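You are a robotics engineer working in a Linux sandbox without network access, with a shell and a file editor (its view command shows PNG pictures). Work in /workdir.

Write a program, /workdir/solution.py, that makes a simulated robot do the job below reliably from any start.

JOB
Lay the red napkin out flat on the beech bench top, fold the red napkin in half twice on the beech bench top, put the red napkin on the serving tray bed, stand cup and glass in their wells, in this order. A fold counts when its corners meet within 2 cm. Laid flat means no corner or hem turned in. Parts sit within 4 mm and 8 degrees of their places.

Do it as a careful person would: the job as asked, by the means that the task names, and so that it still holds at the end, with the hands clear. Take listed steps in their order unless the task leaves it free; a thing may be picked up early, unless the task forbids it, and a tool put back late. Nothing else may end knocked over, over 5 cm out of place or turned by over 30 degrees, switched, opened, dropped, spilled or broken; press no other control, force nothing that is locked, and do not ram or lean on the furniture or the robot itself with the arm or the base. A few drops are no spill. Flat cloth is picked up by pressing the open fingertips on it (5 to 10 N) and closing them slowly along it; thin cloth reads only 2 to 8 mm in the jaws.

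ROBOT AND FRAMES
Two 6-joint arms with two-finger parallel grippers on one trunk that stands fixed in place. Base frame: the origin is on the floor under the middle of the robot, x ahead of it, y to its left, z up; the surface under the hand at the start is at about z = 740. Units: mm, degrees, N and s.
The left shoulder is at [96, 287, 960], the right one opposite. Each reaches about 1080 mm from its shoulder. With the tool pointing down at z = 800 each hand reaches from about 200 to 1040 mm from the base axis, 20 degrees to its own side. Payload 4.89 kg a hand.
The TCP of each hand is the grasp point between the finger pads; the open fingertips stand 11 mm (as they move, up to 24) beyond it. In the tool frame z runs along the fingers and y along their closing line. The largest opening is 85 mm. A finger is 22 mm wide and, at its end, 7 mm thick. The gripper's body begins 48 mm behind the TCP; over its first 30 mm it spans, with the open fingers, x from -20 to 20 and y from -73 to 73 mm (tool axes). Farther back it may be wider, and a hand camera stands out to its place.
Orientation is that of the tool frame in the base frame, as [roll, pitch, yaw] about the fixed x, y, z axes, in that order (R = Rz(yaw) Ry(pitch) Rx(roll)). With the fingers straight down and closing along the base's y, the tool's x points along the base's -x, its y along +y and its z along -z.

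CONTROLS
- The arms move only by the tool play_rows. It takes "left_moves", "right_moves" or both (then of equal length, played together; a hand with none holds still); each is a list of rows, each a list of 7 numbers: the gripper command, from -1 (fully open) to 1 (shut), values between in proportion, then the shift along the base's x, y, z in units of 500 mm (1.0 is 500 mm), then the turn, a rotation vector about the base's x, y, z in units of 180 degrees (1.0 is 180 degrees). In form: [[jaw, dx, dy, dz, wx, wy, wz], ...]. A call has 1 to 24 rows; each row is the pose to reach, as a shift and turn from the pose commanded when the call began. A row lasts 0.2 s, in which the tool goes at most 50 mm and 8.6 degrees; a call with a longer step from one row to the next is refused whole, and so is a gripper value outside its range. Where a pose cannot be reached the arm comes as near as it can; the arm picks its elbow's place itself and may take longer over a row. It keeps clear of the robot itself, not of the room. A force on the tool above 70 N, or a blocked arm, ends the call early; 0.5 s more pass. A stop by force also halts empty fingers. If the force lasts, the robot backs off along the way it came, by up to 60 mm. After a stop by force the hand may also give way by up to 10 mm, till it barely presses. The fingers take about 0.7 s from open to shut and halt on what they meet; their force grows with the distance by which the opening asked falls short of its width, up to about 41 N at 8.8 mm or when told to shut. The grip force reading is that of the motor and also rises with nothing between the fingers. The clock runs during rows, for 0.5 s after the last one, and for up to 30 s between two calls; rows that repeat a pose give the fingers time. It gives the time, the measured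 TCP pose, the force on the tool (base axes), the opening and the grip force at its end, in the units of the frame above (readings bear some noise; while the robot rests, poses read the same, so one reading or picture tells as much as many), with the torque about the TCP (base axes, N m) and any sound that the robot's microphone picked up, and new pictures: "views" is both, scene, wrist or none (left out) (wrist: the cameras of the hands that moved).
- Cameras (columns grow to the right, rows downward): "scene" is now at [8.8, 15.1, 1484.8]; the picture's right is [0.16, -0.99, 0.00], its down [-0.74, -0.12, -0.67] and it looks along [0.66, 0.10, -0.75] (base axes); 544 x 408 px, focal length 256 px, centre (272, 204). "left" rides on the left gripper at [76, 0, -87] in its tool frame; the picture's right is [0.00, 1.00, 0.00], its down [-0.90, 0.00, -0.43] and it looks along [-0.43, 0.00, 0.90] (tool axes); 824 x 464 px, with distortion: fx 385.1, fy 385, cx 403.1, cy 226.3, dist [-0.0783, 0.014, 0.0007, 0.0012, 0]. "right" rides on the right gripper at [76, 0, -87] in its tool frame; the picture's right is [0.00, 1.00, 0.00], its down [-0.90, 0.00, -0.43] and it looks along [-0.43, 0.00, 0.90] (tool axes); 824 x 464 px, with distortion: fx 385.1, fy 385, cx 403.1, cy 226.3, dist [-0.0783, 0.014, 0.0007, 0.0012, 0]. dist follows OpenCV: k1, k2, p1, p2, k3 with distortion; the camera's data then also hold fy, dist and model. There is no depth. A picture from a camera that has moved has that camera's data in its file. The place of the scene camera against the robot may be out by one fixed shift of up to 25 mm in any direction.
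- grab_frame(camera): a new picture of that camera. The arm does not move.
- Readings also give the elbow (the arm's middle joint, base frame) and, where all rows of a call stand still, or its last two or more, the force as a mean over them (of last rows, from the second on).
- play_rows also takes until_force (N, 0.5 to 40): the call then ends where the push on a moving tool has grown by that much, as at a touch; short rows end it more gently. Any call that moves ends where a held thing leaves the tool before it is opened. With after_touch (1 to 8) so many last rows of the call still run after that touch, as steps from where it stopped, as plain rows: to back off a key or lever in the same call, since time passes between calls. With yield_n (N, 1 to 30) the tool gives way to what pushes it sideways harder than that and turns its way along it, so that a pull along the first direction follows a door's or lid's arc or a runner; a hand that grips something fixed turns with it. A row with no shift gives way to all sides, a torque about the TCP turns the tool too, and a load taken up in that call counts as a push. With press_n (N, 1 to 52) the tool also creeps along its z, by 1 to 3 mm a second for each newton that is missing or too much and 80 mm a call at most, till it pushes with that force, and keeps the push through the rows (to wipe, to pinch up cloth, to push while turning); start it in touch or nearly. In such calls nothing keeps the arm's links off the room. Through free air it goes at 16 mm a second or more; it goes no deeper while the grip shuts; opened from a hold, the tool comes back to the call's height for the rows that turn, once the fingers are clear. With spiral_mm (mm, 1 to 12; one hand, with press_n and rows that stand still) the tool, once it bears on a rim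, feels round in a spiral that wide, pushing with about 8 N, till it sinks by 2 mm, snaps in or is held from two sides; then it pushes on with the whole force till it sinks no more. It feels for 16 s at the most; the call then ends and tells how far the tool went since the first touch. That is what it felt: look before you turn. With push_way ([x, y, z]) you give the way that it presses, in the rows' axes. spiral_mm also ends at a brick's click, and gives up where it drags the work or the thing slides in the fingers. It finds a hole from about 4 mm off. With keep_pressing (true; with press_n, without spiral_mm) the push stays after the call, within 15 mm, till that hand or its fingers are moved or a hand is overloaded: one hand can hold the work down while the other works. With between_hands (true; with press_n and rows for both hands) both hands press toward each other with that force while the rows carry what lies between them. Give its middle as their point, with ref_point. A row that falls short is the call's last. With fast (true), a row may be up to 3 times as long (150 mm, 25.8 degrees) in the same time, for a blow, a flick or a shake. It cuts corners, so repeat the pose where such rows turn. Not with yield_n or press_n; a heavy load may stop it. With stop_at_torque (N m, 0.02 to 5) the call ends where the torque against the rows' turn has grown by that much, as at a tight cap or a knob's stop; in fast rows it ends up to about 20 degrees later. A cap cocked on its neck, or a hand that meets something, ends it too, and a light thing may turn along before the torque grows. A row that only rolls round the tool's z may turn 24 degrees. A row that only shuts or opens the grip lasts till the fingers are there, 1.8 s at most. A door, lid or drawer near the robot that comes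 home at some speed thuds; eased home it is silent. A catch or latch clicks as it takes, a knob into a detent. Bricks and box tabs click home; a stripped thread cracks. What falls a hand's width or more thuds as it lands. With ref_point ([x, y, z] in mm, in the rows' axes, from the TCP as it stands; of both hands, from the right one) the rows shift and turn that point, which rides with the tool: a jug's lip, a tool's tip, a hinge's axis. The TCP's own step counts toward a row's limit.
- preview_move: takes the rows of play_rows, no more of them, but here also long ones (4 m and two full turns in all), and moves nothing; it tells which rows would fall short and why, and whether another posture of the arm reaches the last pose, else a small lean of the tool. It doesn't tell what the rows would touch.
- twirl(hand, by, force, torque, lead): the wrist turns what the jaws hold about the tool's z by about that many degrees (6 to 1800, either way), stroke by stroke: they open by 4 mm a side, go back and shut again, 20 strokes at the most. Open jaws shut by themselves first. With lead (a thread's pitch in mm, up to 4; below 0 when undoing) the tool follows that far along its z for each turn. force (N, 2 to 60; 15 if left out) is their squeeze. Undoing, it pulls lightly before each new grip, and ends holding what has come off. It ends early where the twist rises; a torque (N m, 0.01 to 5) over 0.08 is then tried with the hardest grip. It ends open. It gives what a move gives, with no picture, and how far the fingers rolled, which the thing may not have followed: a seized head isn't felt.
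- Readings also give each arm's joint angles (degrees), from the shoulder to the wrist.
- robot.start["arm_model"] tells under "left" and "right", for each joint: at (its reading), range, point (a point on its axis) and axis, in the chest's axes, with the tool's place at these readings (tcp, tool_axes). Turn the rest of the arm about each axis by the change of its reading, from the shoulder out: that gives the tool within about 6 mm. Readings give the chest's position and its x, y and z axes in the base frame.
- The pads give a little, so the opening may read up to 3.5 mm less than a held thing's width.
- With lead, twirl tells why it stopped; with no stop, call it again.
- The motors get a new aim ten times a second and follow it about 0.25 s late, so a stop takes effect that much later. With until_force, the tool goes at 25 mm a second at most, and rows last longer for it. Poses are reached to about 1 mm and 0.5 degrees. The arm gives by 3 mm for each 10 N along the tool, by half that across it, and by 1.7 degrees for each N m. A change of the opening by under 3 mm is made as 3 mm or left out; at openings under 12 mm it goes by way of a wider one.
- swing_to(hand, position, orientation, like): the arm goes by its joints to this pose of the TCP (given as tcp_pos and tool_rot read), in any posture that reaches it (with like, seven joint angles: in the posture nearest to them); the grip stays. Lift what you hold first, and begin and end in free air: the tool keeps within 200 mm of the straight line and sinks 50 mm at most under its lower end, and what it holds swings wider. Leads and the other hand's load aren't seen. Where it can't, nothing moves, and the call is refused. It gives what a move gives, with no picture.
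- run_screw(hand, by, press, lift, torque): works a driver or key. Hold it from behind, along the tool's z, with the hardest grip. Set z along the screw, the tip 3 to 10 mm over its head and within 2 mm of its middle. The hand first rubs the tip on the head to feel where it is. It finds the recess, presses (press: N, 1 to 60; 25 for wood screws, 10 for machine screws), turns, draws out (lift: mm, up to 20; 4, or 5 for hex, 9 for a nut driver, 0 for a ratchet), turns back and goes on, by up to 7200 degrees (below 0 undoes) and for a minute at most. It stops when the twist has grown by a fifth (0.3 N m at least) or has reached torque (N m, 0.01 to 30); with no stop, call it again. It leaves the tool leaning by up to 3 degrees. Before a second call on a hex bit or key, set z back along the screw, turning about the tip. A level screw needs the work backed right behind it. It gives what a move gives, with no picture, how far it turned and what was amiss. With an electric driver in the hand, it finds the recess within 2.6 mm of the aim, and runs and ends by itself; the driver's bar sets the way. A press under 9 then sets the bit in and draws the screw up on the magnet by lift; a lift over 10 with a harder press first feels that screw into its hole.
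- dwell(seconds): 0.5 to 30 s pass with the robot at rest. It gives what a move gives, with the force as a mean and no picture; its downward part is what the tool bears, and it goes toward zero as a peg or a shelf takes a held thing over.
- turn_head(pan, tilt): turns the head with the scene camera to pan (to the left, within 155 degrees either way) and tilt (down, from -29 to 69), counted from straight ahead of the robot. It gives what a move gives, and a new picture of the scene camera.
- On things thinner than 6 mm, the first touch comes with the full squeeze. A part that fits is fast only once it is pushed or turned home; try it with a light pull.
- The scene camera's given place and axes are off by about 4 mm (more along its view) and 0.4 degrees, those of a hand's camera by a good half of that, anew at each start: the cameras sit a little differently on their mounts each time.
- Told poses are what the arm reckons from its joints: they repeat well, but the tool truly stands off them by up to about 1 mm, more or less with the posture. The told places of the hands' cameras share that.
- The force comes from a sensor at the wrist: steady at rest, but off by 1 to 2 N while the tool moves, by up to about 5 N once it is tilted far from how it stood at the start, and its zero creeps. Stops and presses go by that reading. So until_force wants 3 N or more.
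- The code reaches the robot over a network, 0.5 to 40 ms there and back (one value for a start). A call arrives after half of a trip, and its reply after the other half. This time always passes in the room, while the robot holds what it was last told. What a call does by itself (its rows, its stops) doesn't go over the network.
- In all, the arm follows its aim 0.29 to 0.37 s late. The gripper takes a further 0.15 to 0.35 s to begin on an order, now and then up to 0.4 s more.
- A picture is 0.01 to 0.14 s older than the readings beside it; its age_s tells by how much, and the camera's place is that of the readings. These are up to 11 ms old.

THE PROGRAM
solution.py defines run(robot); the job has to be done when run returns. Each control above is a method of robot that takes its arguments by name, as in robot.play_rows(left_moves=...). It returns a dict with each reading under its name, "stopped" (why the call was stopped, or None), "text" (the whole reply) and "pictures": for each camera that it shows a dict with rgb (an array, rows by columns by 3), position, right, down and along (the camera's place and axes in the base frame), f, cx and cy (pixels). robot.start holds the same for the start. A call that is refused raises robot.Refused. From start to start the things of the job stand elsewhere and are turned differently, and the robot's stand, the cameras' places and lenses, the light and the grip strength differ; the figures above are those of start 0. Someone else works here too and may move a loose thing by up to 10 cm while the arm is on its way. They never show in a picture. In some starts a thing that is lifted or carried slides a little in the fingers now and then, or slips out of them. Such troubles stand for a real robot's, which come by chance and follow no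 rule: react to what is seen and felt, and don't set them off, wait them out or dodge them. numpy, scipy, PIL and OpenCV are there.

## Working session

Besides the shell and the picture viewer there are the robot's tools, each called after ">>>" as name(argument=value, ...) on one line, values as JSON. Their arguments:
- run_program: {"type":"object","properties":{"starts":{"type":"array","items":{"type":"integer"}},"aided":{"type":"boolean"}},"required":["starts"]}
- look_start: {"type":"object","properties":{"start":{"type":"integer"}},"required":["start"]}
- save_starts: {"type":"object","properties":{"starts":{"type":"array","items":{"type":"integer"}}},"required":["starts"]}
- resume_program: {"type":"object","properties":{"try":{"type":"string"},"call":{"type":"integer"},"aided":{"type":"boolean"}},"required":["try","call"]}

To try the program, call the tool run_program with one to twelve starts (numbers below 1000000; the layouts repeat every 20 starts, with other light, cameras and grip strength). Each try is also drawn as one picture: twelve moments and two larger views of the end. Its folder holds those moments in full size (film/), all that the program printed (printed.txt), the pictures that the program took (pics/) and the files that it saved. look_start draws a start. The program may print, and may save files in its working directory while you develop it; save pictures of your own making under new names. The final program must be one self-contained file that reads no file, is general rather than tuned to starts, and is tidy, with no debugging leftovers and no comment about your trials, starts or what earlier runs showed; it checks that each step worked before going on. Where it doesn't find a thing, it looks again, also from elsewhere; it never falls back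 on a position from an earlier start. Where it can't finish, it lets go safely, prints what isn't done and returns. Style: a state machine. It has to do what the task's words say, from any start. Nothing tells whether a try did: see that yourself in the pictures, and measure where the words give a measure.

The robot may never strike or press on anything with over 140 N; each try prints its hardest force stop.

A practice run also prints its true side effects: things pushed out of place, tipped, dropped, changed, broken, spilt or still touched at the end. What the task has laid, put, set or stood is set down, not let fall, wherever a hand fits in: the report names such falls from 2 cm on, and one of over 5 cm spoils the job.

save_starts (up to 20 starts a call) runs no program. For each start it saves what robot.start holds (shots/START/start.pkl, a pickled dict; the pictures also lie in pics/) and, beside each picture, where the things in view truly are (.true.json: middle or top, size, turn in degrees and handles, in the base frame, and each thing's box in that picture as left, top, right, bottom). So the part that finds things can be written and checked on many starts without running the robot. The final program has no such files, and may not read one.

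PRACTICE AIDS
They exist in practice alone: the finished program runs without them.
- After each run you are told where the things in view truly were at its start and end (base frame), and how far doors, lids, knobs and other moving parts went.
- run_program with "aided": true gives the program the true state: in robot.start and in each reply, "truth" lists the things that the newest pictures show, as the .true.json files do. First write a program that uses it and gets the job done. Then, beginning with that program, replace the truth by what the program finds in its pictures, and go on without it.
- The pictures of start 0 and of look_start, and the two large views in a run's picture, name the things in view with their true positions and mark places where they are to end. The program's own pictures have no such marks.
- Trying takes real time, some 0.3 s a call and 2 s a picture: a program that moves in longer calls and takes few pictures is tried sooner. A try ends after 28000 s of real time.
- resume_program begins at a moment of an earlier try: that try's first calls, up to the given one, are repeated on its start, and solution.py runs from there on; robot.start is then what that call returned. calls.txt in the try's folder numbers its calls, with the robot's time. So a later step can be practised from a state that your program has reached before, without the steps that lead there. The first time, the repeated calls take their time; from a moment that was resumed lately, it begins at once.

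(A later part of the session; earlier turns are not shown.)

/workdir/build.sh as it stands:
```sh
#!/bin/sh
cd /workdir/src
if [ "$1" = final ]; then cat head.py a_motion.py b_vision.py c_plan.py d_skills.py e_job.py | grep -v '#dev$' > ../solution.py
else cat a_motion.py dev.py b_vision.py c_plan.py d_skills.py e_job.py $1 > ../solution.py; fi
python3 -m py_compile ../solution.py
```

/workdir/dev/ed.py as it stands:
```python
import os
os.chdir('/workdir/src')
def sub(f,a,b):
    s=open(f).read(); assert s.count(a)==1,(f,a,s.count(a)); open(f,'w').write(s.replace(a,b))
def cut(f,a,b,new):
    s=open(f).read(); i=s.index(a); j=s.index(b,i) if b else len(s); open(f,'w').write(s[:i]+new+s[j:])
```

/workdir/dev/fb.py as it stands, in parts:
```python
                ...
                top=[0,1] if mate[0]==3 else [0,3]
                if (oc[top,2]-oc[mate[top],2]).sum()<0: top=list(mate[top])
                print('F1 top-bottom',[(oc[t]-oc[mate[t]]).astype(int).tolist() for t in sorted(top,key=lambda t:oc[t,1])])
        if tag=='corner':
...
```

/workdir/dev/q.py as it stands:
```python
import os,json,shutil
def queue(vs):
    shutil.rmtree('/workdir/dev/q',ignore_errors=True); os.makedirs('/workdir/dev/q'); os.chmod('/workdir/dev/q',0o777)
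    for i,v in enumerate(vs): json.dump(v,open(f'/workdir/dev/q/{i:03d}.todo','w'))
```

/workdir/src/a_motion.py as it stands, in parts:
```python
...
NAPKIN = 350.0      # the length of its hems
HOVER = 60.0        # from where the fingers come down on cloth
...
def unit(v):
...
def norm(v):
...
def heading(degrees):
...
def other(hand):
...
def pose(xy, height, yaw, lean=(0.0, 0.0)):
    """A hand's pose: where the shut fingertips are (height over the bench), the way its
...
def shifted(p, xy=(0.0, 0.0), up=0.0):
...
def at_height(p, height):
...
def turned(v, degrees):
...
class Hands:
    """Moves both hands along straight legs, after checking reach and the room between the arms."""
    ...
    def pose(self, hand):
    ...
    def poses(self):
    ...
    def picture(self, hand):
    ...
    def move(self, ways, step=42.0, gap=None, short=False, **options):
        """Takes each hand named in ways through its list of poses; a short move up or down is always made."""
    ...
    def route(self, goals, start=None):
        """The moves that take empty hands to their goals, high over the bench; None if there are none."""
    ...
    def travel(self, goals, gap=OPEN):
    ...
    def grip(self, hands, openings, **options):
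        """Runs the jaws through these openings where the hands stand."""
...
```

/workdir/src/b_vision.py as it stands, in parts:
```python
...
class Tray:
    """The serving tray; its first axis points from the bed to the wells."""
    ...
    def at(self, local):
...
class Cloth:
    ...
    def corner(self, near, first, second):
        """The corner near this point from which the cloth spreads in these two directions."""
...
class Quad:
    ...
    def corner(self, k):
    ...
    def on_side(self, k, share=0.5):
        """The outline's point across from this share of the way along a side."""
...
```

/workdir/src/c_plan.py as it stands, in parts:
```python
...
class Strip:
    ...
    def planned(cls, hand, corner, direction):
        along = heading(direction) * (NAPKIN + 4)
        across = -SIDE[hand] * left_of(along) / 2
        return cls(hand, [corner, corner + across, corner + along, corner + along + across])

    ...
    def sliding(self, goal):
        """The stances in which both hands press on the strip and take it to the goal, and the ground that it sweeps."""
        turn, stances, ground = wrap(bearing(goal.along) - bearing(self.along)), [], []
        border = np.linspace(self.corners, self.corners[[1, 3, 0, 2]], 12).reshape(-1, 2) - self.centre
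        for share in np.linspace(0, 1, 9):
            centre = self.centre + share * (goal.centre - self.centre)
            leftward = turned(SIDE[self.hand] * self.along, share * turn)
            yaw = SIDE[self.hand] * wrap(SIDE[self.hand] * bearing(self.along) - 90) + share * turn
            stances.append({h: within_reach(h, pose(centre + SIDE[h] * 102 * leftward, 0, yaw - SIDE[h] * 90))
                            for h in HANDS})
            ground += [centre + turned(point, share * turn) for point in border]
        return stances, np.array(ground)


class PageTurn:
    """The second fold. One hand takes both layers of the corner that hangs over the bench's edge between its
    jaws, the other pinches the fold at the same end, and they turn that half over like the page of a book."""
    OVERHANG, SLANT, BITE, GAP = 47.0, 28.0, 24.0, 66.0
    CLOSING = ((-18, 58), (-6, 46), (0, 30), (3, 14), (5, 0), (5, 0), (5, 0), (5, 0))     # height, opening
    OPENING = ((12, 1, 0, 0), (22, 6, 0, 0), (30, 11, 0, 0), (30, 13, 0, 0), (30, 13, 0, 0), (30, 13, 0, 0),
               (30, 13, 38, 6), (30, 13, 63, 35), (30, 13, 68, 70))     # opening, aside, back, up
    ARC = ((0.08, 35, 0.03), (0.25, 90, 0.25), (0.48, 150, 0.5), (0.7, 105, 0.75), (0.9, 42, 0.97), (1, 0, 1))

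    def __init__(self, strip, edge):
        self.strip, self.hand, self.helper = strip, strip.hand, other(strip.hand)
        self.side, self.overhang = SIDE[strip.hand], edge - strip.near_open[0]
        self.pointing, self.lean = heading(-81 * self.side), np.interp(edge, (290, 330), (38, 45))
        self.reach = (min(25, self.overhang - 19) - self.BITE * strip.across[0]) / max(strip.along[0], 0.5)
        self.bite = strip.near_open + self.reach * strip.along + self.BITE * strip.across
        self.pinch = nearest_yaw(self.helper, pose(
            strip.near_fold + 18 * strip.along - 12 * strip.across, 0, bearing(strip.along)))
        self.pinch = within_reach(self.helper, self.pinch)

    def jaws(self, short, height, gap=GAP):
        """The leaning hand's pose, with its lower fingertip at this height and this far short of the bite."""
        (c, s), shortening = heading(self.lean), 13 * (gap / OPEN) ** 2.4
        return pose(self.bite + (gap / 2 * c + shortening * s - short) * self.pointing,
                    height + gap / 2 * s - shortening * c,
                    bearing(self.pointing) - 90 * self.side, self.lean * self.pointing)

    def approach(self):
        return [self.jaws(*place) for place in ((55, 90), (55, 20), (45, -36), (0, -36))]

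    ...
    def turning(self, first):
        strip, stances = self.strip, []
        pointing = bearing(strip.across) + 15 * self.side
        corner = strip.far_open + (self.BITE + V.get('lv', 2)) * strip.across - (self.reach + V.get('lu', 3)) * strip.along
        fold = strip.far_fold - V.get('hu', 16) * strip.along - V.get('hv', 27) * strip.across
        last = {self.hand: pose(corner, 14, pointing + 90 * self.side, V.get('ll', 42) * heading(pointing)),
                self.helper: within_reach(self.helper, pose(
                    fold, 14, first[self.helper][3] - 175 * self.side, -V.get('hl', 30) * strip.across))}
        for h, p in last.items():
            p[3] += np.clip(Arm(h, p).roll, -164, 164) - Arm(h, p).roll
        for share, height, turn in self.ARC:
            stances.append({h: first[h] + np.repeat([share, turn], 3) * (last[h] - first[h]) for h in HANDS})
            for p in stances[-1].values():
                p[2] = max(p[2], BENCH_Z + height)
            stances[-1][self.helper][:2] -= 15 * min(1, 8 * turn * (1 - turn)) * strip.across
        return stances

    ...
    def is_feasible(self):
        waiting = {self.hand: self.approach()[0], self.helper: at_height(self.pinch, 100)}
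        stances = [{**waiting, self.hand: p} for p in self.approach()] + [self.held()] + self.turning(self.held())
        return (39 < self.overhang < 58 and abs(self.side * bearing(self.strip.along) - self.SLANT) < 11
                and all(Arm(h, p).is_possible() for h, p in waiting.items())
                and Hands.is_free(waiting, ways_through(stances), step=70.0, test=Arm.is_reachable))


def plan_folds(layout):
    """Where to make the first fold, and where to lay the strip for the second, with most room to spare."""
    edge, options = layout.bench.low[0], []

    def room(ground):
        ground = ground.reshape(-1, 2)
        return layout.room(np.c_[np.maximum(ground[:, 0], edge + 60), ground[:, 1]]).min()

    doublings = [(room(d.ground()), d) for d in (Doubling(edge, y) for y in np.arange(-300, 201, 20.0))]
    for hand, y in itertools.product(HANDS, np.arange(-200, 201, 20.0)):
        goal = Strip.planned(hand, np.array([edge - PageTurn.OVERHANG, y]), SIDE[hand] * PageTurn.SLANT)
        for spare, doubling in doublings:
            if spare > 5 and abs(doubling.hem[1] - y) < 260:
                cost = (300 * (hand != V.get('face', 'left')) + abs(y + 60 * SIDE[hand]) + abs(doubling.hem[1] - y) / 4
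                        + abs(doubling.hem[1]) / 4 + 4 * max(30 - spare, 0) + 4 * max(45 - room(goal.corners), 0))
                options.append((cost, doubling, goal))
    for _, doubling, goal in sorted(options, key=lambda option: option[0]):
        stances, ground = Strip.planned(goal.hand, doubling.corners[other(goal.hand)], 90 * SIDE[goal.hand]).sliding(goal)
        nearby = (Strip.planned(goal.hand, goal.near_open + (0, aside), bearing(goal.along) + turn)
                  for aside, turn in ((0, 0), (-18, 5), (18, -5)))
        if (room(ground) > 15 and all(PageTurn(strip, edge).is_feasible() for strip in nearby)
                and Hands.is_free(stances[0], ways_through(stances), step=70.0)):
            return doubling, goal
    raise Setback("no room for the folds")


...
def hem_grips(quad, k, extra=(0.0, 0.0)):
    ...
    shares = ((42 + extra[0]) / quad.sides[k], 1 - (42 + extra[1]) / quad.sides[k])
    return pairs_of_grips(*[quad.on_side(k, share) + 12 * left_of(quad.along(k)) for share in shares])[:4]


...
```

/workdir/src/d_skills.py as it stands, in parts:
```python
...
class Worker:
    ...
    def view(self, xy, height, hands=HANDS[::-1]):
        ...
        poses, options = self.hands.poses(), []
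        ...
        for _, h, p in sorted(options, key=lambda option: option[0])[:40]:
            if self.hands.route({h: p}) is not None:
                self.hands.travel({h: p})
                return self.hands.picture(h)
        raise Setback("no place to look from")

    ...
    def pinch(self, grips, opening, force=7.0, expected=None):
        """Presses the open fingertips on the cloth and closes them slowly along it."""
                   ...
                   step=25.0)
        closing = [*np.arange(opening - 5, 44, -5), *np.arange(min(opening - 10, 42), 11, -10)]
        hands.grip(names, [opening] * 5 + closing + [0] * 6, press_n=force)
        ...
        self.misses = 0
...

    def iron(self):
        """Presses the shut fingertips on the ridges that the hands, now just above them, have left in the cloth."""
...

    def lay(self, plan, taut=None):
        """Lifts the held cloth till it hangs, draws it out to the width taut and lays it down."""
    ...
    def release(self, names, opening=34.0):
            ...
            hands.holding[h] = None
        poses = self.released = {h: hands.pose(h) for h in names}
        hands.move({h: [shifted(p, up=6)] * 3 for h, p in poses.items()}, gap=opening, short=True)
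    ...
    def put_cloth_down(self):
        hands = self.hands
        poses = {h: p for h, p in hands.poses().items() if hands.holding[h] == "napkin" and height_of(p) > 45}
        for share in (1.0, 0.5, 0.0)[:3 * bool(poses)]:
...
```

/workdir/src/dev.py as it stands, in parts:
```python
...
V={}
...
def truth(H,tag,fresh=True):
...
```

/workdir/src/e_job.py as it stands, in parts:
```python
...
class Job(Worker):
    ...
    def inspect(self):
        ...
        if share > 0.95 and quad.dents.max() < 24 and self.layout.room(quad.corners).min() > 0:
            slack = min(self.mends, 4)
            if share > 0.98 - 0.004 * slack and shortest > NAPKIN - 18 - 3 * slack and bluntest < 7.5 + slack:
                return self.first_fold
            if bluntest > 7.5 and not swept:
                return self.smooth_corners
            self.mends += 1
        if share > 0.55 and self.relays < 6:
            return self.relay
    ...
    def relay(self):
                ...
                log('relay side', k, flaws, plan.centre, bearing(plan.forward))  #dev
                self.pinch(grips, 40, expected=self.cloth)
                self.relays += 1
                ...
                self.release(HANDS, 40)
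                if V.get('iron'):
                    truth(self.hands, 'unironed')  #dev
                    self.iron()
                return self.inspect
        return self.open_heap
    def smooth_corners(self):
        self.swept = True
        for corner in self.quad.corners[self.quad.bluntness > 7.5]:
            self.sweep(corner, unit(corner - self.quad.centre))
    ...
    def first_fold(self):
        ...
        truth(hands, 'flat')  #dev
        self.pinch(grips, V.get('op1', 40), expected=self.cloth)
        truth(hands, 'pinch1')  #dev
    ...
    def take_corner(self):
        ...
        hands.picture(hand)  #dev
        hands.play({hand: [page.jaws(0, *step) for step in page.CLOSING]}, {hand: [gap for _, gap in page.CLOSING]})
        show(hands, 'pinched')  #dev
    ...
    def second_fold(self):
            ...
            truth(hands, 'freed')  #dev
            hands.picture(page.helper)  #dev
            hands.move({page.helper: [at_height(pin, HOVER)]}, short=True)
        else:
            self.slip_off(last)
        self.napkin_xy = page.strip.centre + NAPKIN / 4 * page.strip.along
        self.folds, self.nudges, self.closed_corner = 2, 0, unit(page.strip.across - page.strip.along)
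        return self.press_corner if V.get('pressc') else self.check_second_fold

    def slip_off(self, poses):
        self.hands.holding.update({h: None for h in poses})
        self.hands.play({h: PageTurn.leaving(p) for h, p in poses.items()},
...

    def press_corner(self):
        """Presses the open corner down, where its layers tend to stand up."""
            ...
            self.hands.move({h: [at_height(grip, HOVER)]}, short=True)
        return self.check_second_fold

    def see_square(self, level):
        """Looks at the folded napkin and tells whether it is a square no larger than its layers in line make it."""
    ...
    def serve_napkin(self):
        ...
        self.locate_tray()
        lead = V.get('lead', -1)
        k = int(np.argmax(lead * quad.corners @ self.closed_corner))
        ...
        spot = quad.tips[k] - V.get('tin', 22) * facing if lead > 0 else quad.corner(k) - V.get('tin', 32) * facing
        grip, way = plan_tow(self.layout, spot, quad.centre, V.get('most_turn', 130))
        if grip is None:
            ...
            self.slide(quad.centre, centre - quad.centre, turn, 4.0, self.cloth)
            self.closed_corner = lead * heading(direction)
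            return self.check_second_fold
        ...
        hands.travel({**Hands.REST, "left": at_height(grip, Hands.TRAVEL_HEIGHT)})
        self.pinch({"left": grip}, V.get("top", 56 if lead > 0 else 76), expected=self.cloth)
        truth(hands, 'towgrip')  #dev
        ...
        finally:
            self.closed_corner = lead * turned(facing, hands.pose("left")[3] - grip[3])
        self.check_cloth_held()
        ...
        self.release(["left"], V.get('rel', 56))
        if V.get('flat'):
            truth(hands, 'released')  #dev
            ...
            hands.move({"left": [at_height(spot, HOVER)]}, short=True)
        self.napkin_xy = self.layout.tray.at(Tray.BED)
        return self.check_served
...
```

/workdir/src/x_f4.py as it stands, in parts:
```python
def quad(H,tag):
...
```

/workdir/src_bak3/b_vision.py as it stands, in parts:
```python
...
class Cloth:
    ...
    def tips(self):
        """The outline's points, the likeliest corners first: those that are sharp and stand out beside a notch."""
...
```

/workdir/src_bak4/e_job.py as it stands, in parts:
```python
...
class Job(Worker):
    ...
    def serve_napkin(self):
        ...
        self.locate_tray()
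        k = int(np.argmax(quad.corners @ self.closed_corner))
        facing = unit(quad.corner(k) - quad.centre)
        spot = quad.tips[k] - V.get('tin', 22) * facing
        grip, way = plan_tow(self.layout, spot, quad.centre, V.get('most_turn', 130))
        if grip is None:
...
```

View /workdir/dev/m.png

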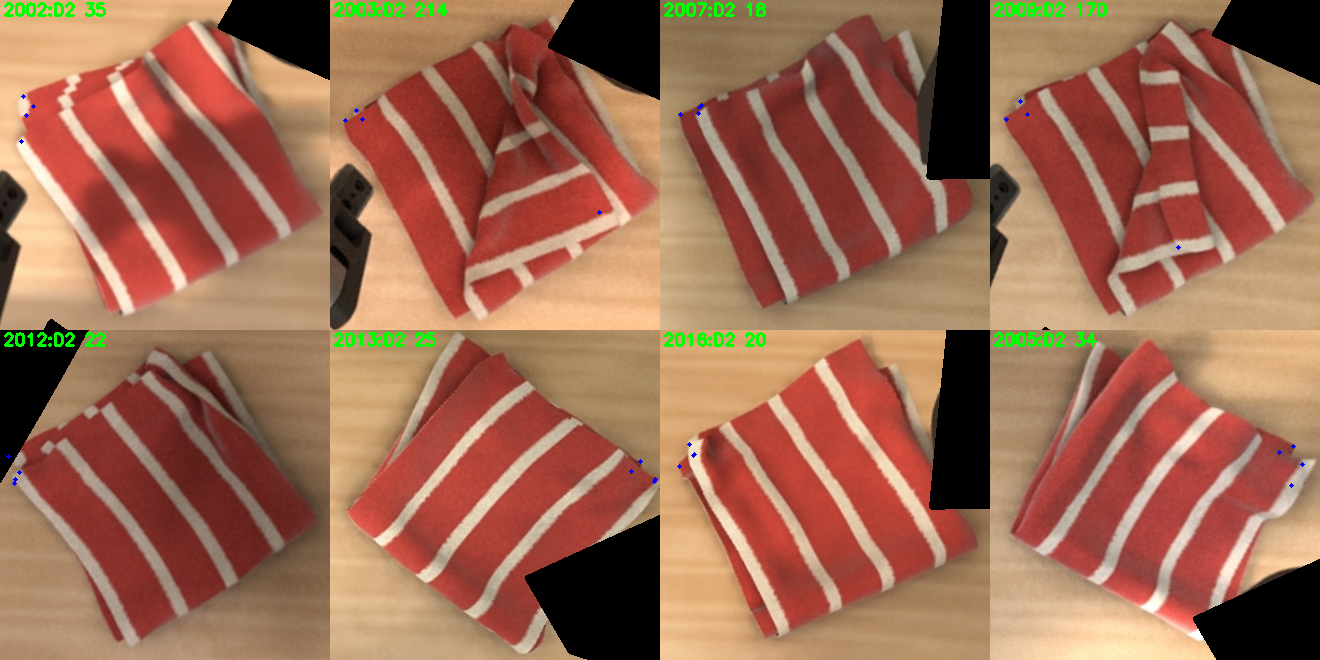

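```bash
cd /workdir; cp -r src src_bak5; cd dev; cat > /tmp/e1.py <<'E'
import sys; sys.path.insert(0,'/workdir/dev')
from ed import *
# --- plan
sub('c_plan.py','''        for share in np.linspace(0, 1, 9):
            centre = self.centre + share * (goal.centre - self.centre)
''','''        shift = goal.near_open + turned(self.centre - self.near_open, turn) - self.centre
        for share in np.linspace(0, 1, 9):
            centre = self.centre + share * shift
''')
sub('c_plan.py','OVERHANG, SLANT, BITE, GAP = 47.0, 28.0, 24.0, 66.0','OVERHANG, SLANT, BITE, GAP = 51.0, 28.0, 24.0, 66.0')
sub('c_plan.py','''    CLOSING = ((-18, 58), (-6, 46), (0, 30), (3, 14), (5, 0), (5, 0), (5, 0), (5, 0))     # height, opening
''','''    CLOSING = ((-27, 62, 6), (-17, 58, 4), (-6, 46, 1), (0, 30), (3, 14), *[(5, 0)] * 4)    # height, opening, inward
''')
sub('c_plan.py','self.reach = (min(25, self.overhang - 19) - self.BITE','self.reach = (self.overhang - 24 - self.BITE')
sub('c_plan.py','''    def jaws(self, short, height, gap=GAP):''','''    def jaws(self, short, height, gap=GAP, inward=0.0):''')
sub('c_plan.py','''        return pose(self.bite + (gap / 2''','''        return pose(self.bite + (inward, 0) + (gap / 2''')
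sub('c_plan.py','''        return [self.jaws(*place) for place in ((55, 90), (55, 20), (45, -36), (0, -36))]''',
 '''        return [self.jaws(*place, self.GAP, 6) for place in ((55, 90), (55, 20), (45, -38), (0, -38))]''')
sub('c_plan.py',"V.get('lv', 2)","V.get('lv', 14)")
sub('c_plan.py',"V.get('lu', 3)","V.get('lu', -5)")
sub('c_plan.py',"V.get('hv', 27)","V.get('hv', 12)")
sub('c_plan.py',"39 < self.overhang < 58","42 < self.overhang < 60")
sub('c_plan.py',"V.get('face', 'left')","V.get('face', 'right')")
sub('c_plan.py',"quad.on_side(k, share) + 12 * left_of","quad.on_side(k, share) + V.get('inr', 12) * left_of")
# --- skills
sub('d_skills.py','''            if self.hands.route({h: p}) is not None:
                self.hands.travel({h: p})
                return self.hands.picture(h)
''','''            goals = {h: p}
            if not self.hands.holding[other(h)] and norm(poses[other(h)][:2] - xy) < 0.8 * height:
                goals[other(h)] = Hands.REST[other(h)]
            for goals in (goals, {h: p}):
                if self.hands.route(goals) is not None:
                    self.hands.travel(goals)
                    return self.hands.picture(h)
''')
sub('d_skills.py','''np.arange(min(opening - 10, 42), 11, -10)]''','''np.arange(min(opening - 8, 42), 11, -9)]''')
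cut('d_skills.py','    def iron(self):','    def lay(self','')
sub('d_skills.py','poses = self.released = {','poses = {')
# --- job
cut('e_job.py','''            slack = min(self.mends, 4)''','''        if share > 0.55''','''            slack = min(self.mends, 4)
            if bluntest > 9.5 and not swept:
                return self.smooth_corners
            if share > 0.972 - 0.003 * slack and shortest > NAPKIN - 21 - 3 * slack and bluntest < 10.5 + slack:
                return self.first_fold
            self.mends += 1
''')
sub('e_job.py','self.quad.bluntness > 7.5]','self.quad.bluntness > 8.5]')
sub('e_job.py','''                if V.get('iron'):
                    truth(self.hands, 'unironed')  #dev
                    self.iron()
''','')
sub('e_job.py','self.pinch(grips, 40, expected=self.cloth)',"self.pinch(grips, V.get('opr', 40), expected=self.cloth)")
sub('e_job.py',"V.get('op1', 40)","V.get('op1', 30)")
sub('e_job.py','{hand: [gap for _, gap in page.CLOSING]}','{hand: [step[1] for step in page.CLOSING]}')
sub('e_job.py','''            hands.picture(page.helper)  #dev
            hands.move({page.helper: [at_height(pin, HOVER)]}, short=True)
''','''            hands.picture(page.helper)  #dev
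            if V.get('tap'):
                inward = unit(page.strip.across - page.strip.along)
                tip = pose(page.strip.far_open + drift, 0, pin[3], pin[4:])
                hands.move({page.helper: [at_height(pin, 16), at_height(shifted(tip, 30 * inward), 15), at_height(shifted(tip, -10 * inward), 13), at_height(shifted(tip, -10 * inward), 30), at_height(shifted(tip, 14 * inward), 30), at_height(shifted(tip, 14 * inward), 11)]}, step=12.0, short=True)
                truth(hands, 'brushed')  #dev
                hands.grip([page.helper], [0.0] * 6, press_n=V['tap'])
                pin = shifted(tip, 14 * inward)
            hands.move({page.helper: [at_height(pin, HOVER)]}, short=True)
''')
sub('e_job.py',"return self.press_corner if V.get('pressc') else self.check_second_fold","return self.check_second_fold")
cut('e_job.py','    def press_corner(self):','    def see_square','')
cut('e_job.py',"        lead = V.get('lead', -1)","        grip, way = plan_tow",'''        k = int(np.argmax(quad.corners @ self.closed_corner))
        facing = unit(quad.corner(k) - quad.centre)
        spot = quad.tips[k] - V.get('tin', 32) * facing
''')
sub('e_job.py','lead * heading(direction)','heading(direction)')
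sub('e_job.py','V.get("top", 56 if lead > 0 else 76)','V.get("top", 76)')
sub('e_job.py','lead * turned(facing','turned(facing')
cut('e_job.py',"        if V.get('flat'):","        self.napkin_xy = self.layout.tray.at(Tray.BED)",'')
E
python3 /tmp/e1.py; cd /workdir; ./build.sh; cd dev; cat t14r.py | head -30; time python3 t14r.py | cut -c1-150
```

```text
from t4 import *
V.update(face="right")
for s in (map(int,sys.argv[1:]) if sys.argv[1:] else range(20)):
    t0=time.time(); L,th=layout_of(s); Arm.walls=L.bench.high
    d,g=plan_folds(L); c=(g.centre+(g.far_open+g.far_fold)/2)/2; f=unit(g.across-g.along)
    pg=PageTurn(g,L.bench.low[0]); last=pg.turning(pg.held())[-1]; pin=pg.pin(last)
    gr,w=plan_tow(L,c+92*f,c,130); out=[s,g.hand,'hem',d.hem,'open',g.near_open,'tray',round(L.tray.distance(g.far_open)),'pinclear',round(clearance(**{**last,pg.helper:pin})),'lean',round(norm(last[pg.helper][4:]))]
    if gr is None:
        p,t=tow_start(L,c,bearing(f)); out+=['pre',(p-c).round(),round(wrap(t-bearing(f)))]; gr,w=plan_tow(L,p+100*heading(t),p,130)
    print(*out,'turn',round(w[-1][3]-gr[3]),round(np.abs(np.diff([p[3] for p in w])).sum()),'len',round(np.linalg.norm(np.diff(np.array(w)[:,:2],axis=0),axis=1).sum()),'lean',round(max(norm(p[4:]) for p in w)),'cpu',round(time.time()-t0,1))
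0 right hem [555. -20.] open [434.  60.] tray 309 pinclear 10 lean 30 turn -26 27 len 436 lean 0 cpu 0.1
1 right hem [ 355. -140.] open [234.  20.] tray 248 pinclear 10 lean 30 turn -35 36 len 312 lean 0 cpu 0.2
2 right hem [505.   0.] open [384.  60.] tray 546 pinclear 10 lean 30 turn -51 70 len 706 lean 4 cpu 0.1
3 right hem [ 455. -100.] open [334.  60.] tray 222 pinclear 10 lean 30 turn -26 53 len 322 lean 0 cpu 0.1
4 right hem [505.   0.] open [384.  60.] tray 396 pinclear 10 lean 30 turn 11 83 len 575 lean 0 cpu 0.1
5 right hem [455. -40.] open [334.  60.] tray 312 pinclear 10 lean 30 turn -68 70 len 498 lean 0 cpu 0.1
6 right hem [455.   0.] open [334.  60.] tray 338 pinclear 10 lean 30 turn -71 71 len 434 lean 0 cpu 0.1
7 right hem [405.   0.] open [284.  60.] tray 503 pinclear 10 lean 30 turn -41 51 len 648 lean 0 cpu 0.1
8 left hem [ 355. -180.] open [ 234. -180.] tray 45 pinclear 10 lean 30 pre [0. 0.] 143 turn 65 88 len 425 lean 0 cpu 0.7
9 right hem [405.   0.] open [284.  60.] tray 460 pinclear 10 lean 30 turn -40 40 len 540 lean 12 cpu 0.1
10 right hem [ 555. -200.] open [434. -20.] tray 252 pinclear 10 lean 30 turn -73 100 len 423 lean 0 cpu 0.2
11 left hem [ 355. -100.] open [ 234. -100.] tray 46 pinclear 10 lean 30 pre [0. 0.] -150 turn -70 93 len 447 lean 0 cpu 1.0
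12 right hem [ 455. -100.] open [334.  40.] tray 210 pinclear 10 lean 30 turn -19 126 len 494 lean 0 cpu 0.1
13 right hem [405. -40.] open [284.  60.] tray 274 pinclear 10 lean 30 turn -8 89 len 471 lean 0 cpu 0.1
14 right hem [ 405. -100.] open [284.  20.] tray 245 pinclear 10 lean 30 turn -89 110 len 490 lean 0 cpu 0.1
15 right hem [405. -20.] open [284.  60.] tray 266 pinclear 10 lean 30 turn 1 98 len 421 lean 0 cpu 0.1
16 right hem [505. -60.] open [384.  60.] tray 301 pinclear 10 lean 30 turn -26 44 len 417 lean 0 cpu 0.1
17 right hem [ 505. -100.] open [384.  60.] tray 227 pinclear 10 lean 30 turn -41 41 len 371 lean 0 cpu 0.1
18 left hem [ 405. -120.] open [ 284. -120.] tray 44 pinclear 10 lean 30 pre [0. 0.] -157 turn 21 66 len 384 lean 0 cpu 0.9
19 right hem [505.   0.] open [384.  60.] tray 431 pinclear 10 lean 30 turn -62 62 len 504 lean 0 cpu 0.1
real	0m5.230s
user	0m5.257s
sys	0m0.076s
```

```bash
cd /workdir/dev; python3 - <<'E'
from q import queue
b=dict(limit=380,setbacks=3,stop='serve_vessel',recall=1)
vs=[]
for i in range(12):
    v=dict(b)
    if i%2: v.update(opr=30,inr=9)
    if i%4>=2: v.update(tap=8)
    vs.append(v)
queue(vs)
E
python3 - <<'E'
s=open('/workdir/dev/fb.py').read()
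s=s.replace("""                if (oc[top,2]-oc[mate[top],2]).sum()<0: top=list(mate[top])
""","""                if (oc[top,1]-oc[mate[top],1]).sum()>0: top=list(mate[top])
""")
open('/workdir/dev/fb.py','w').write(s)
E
```

```text
(no output)
```

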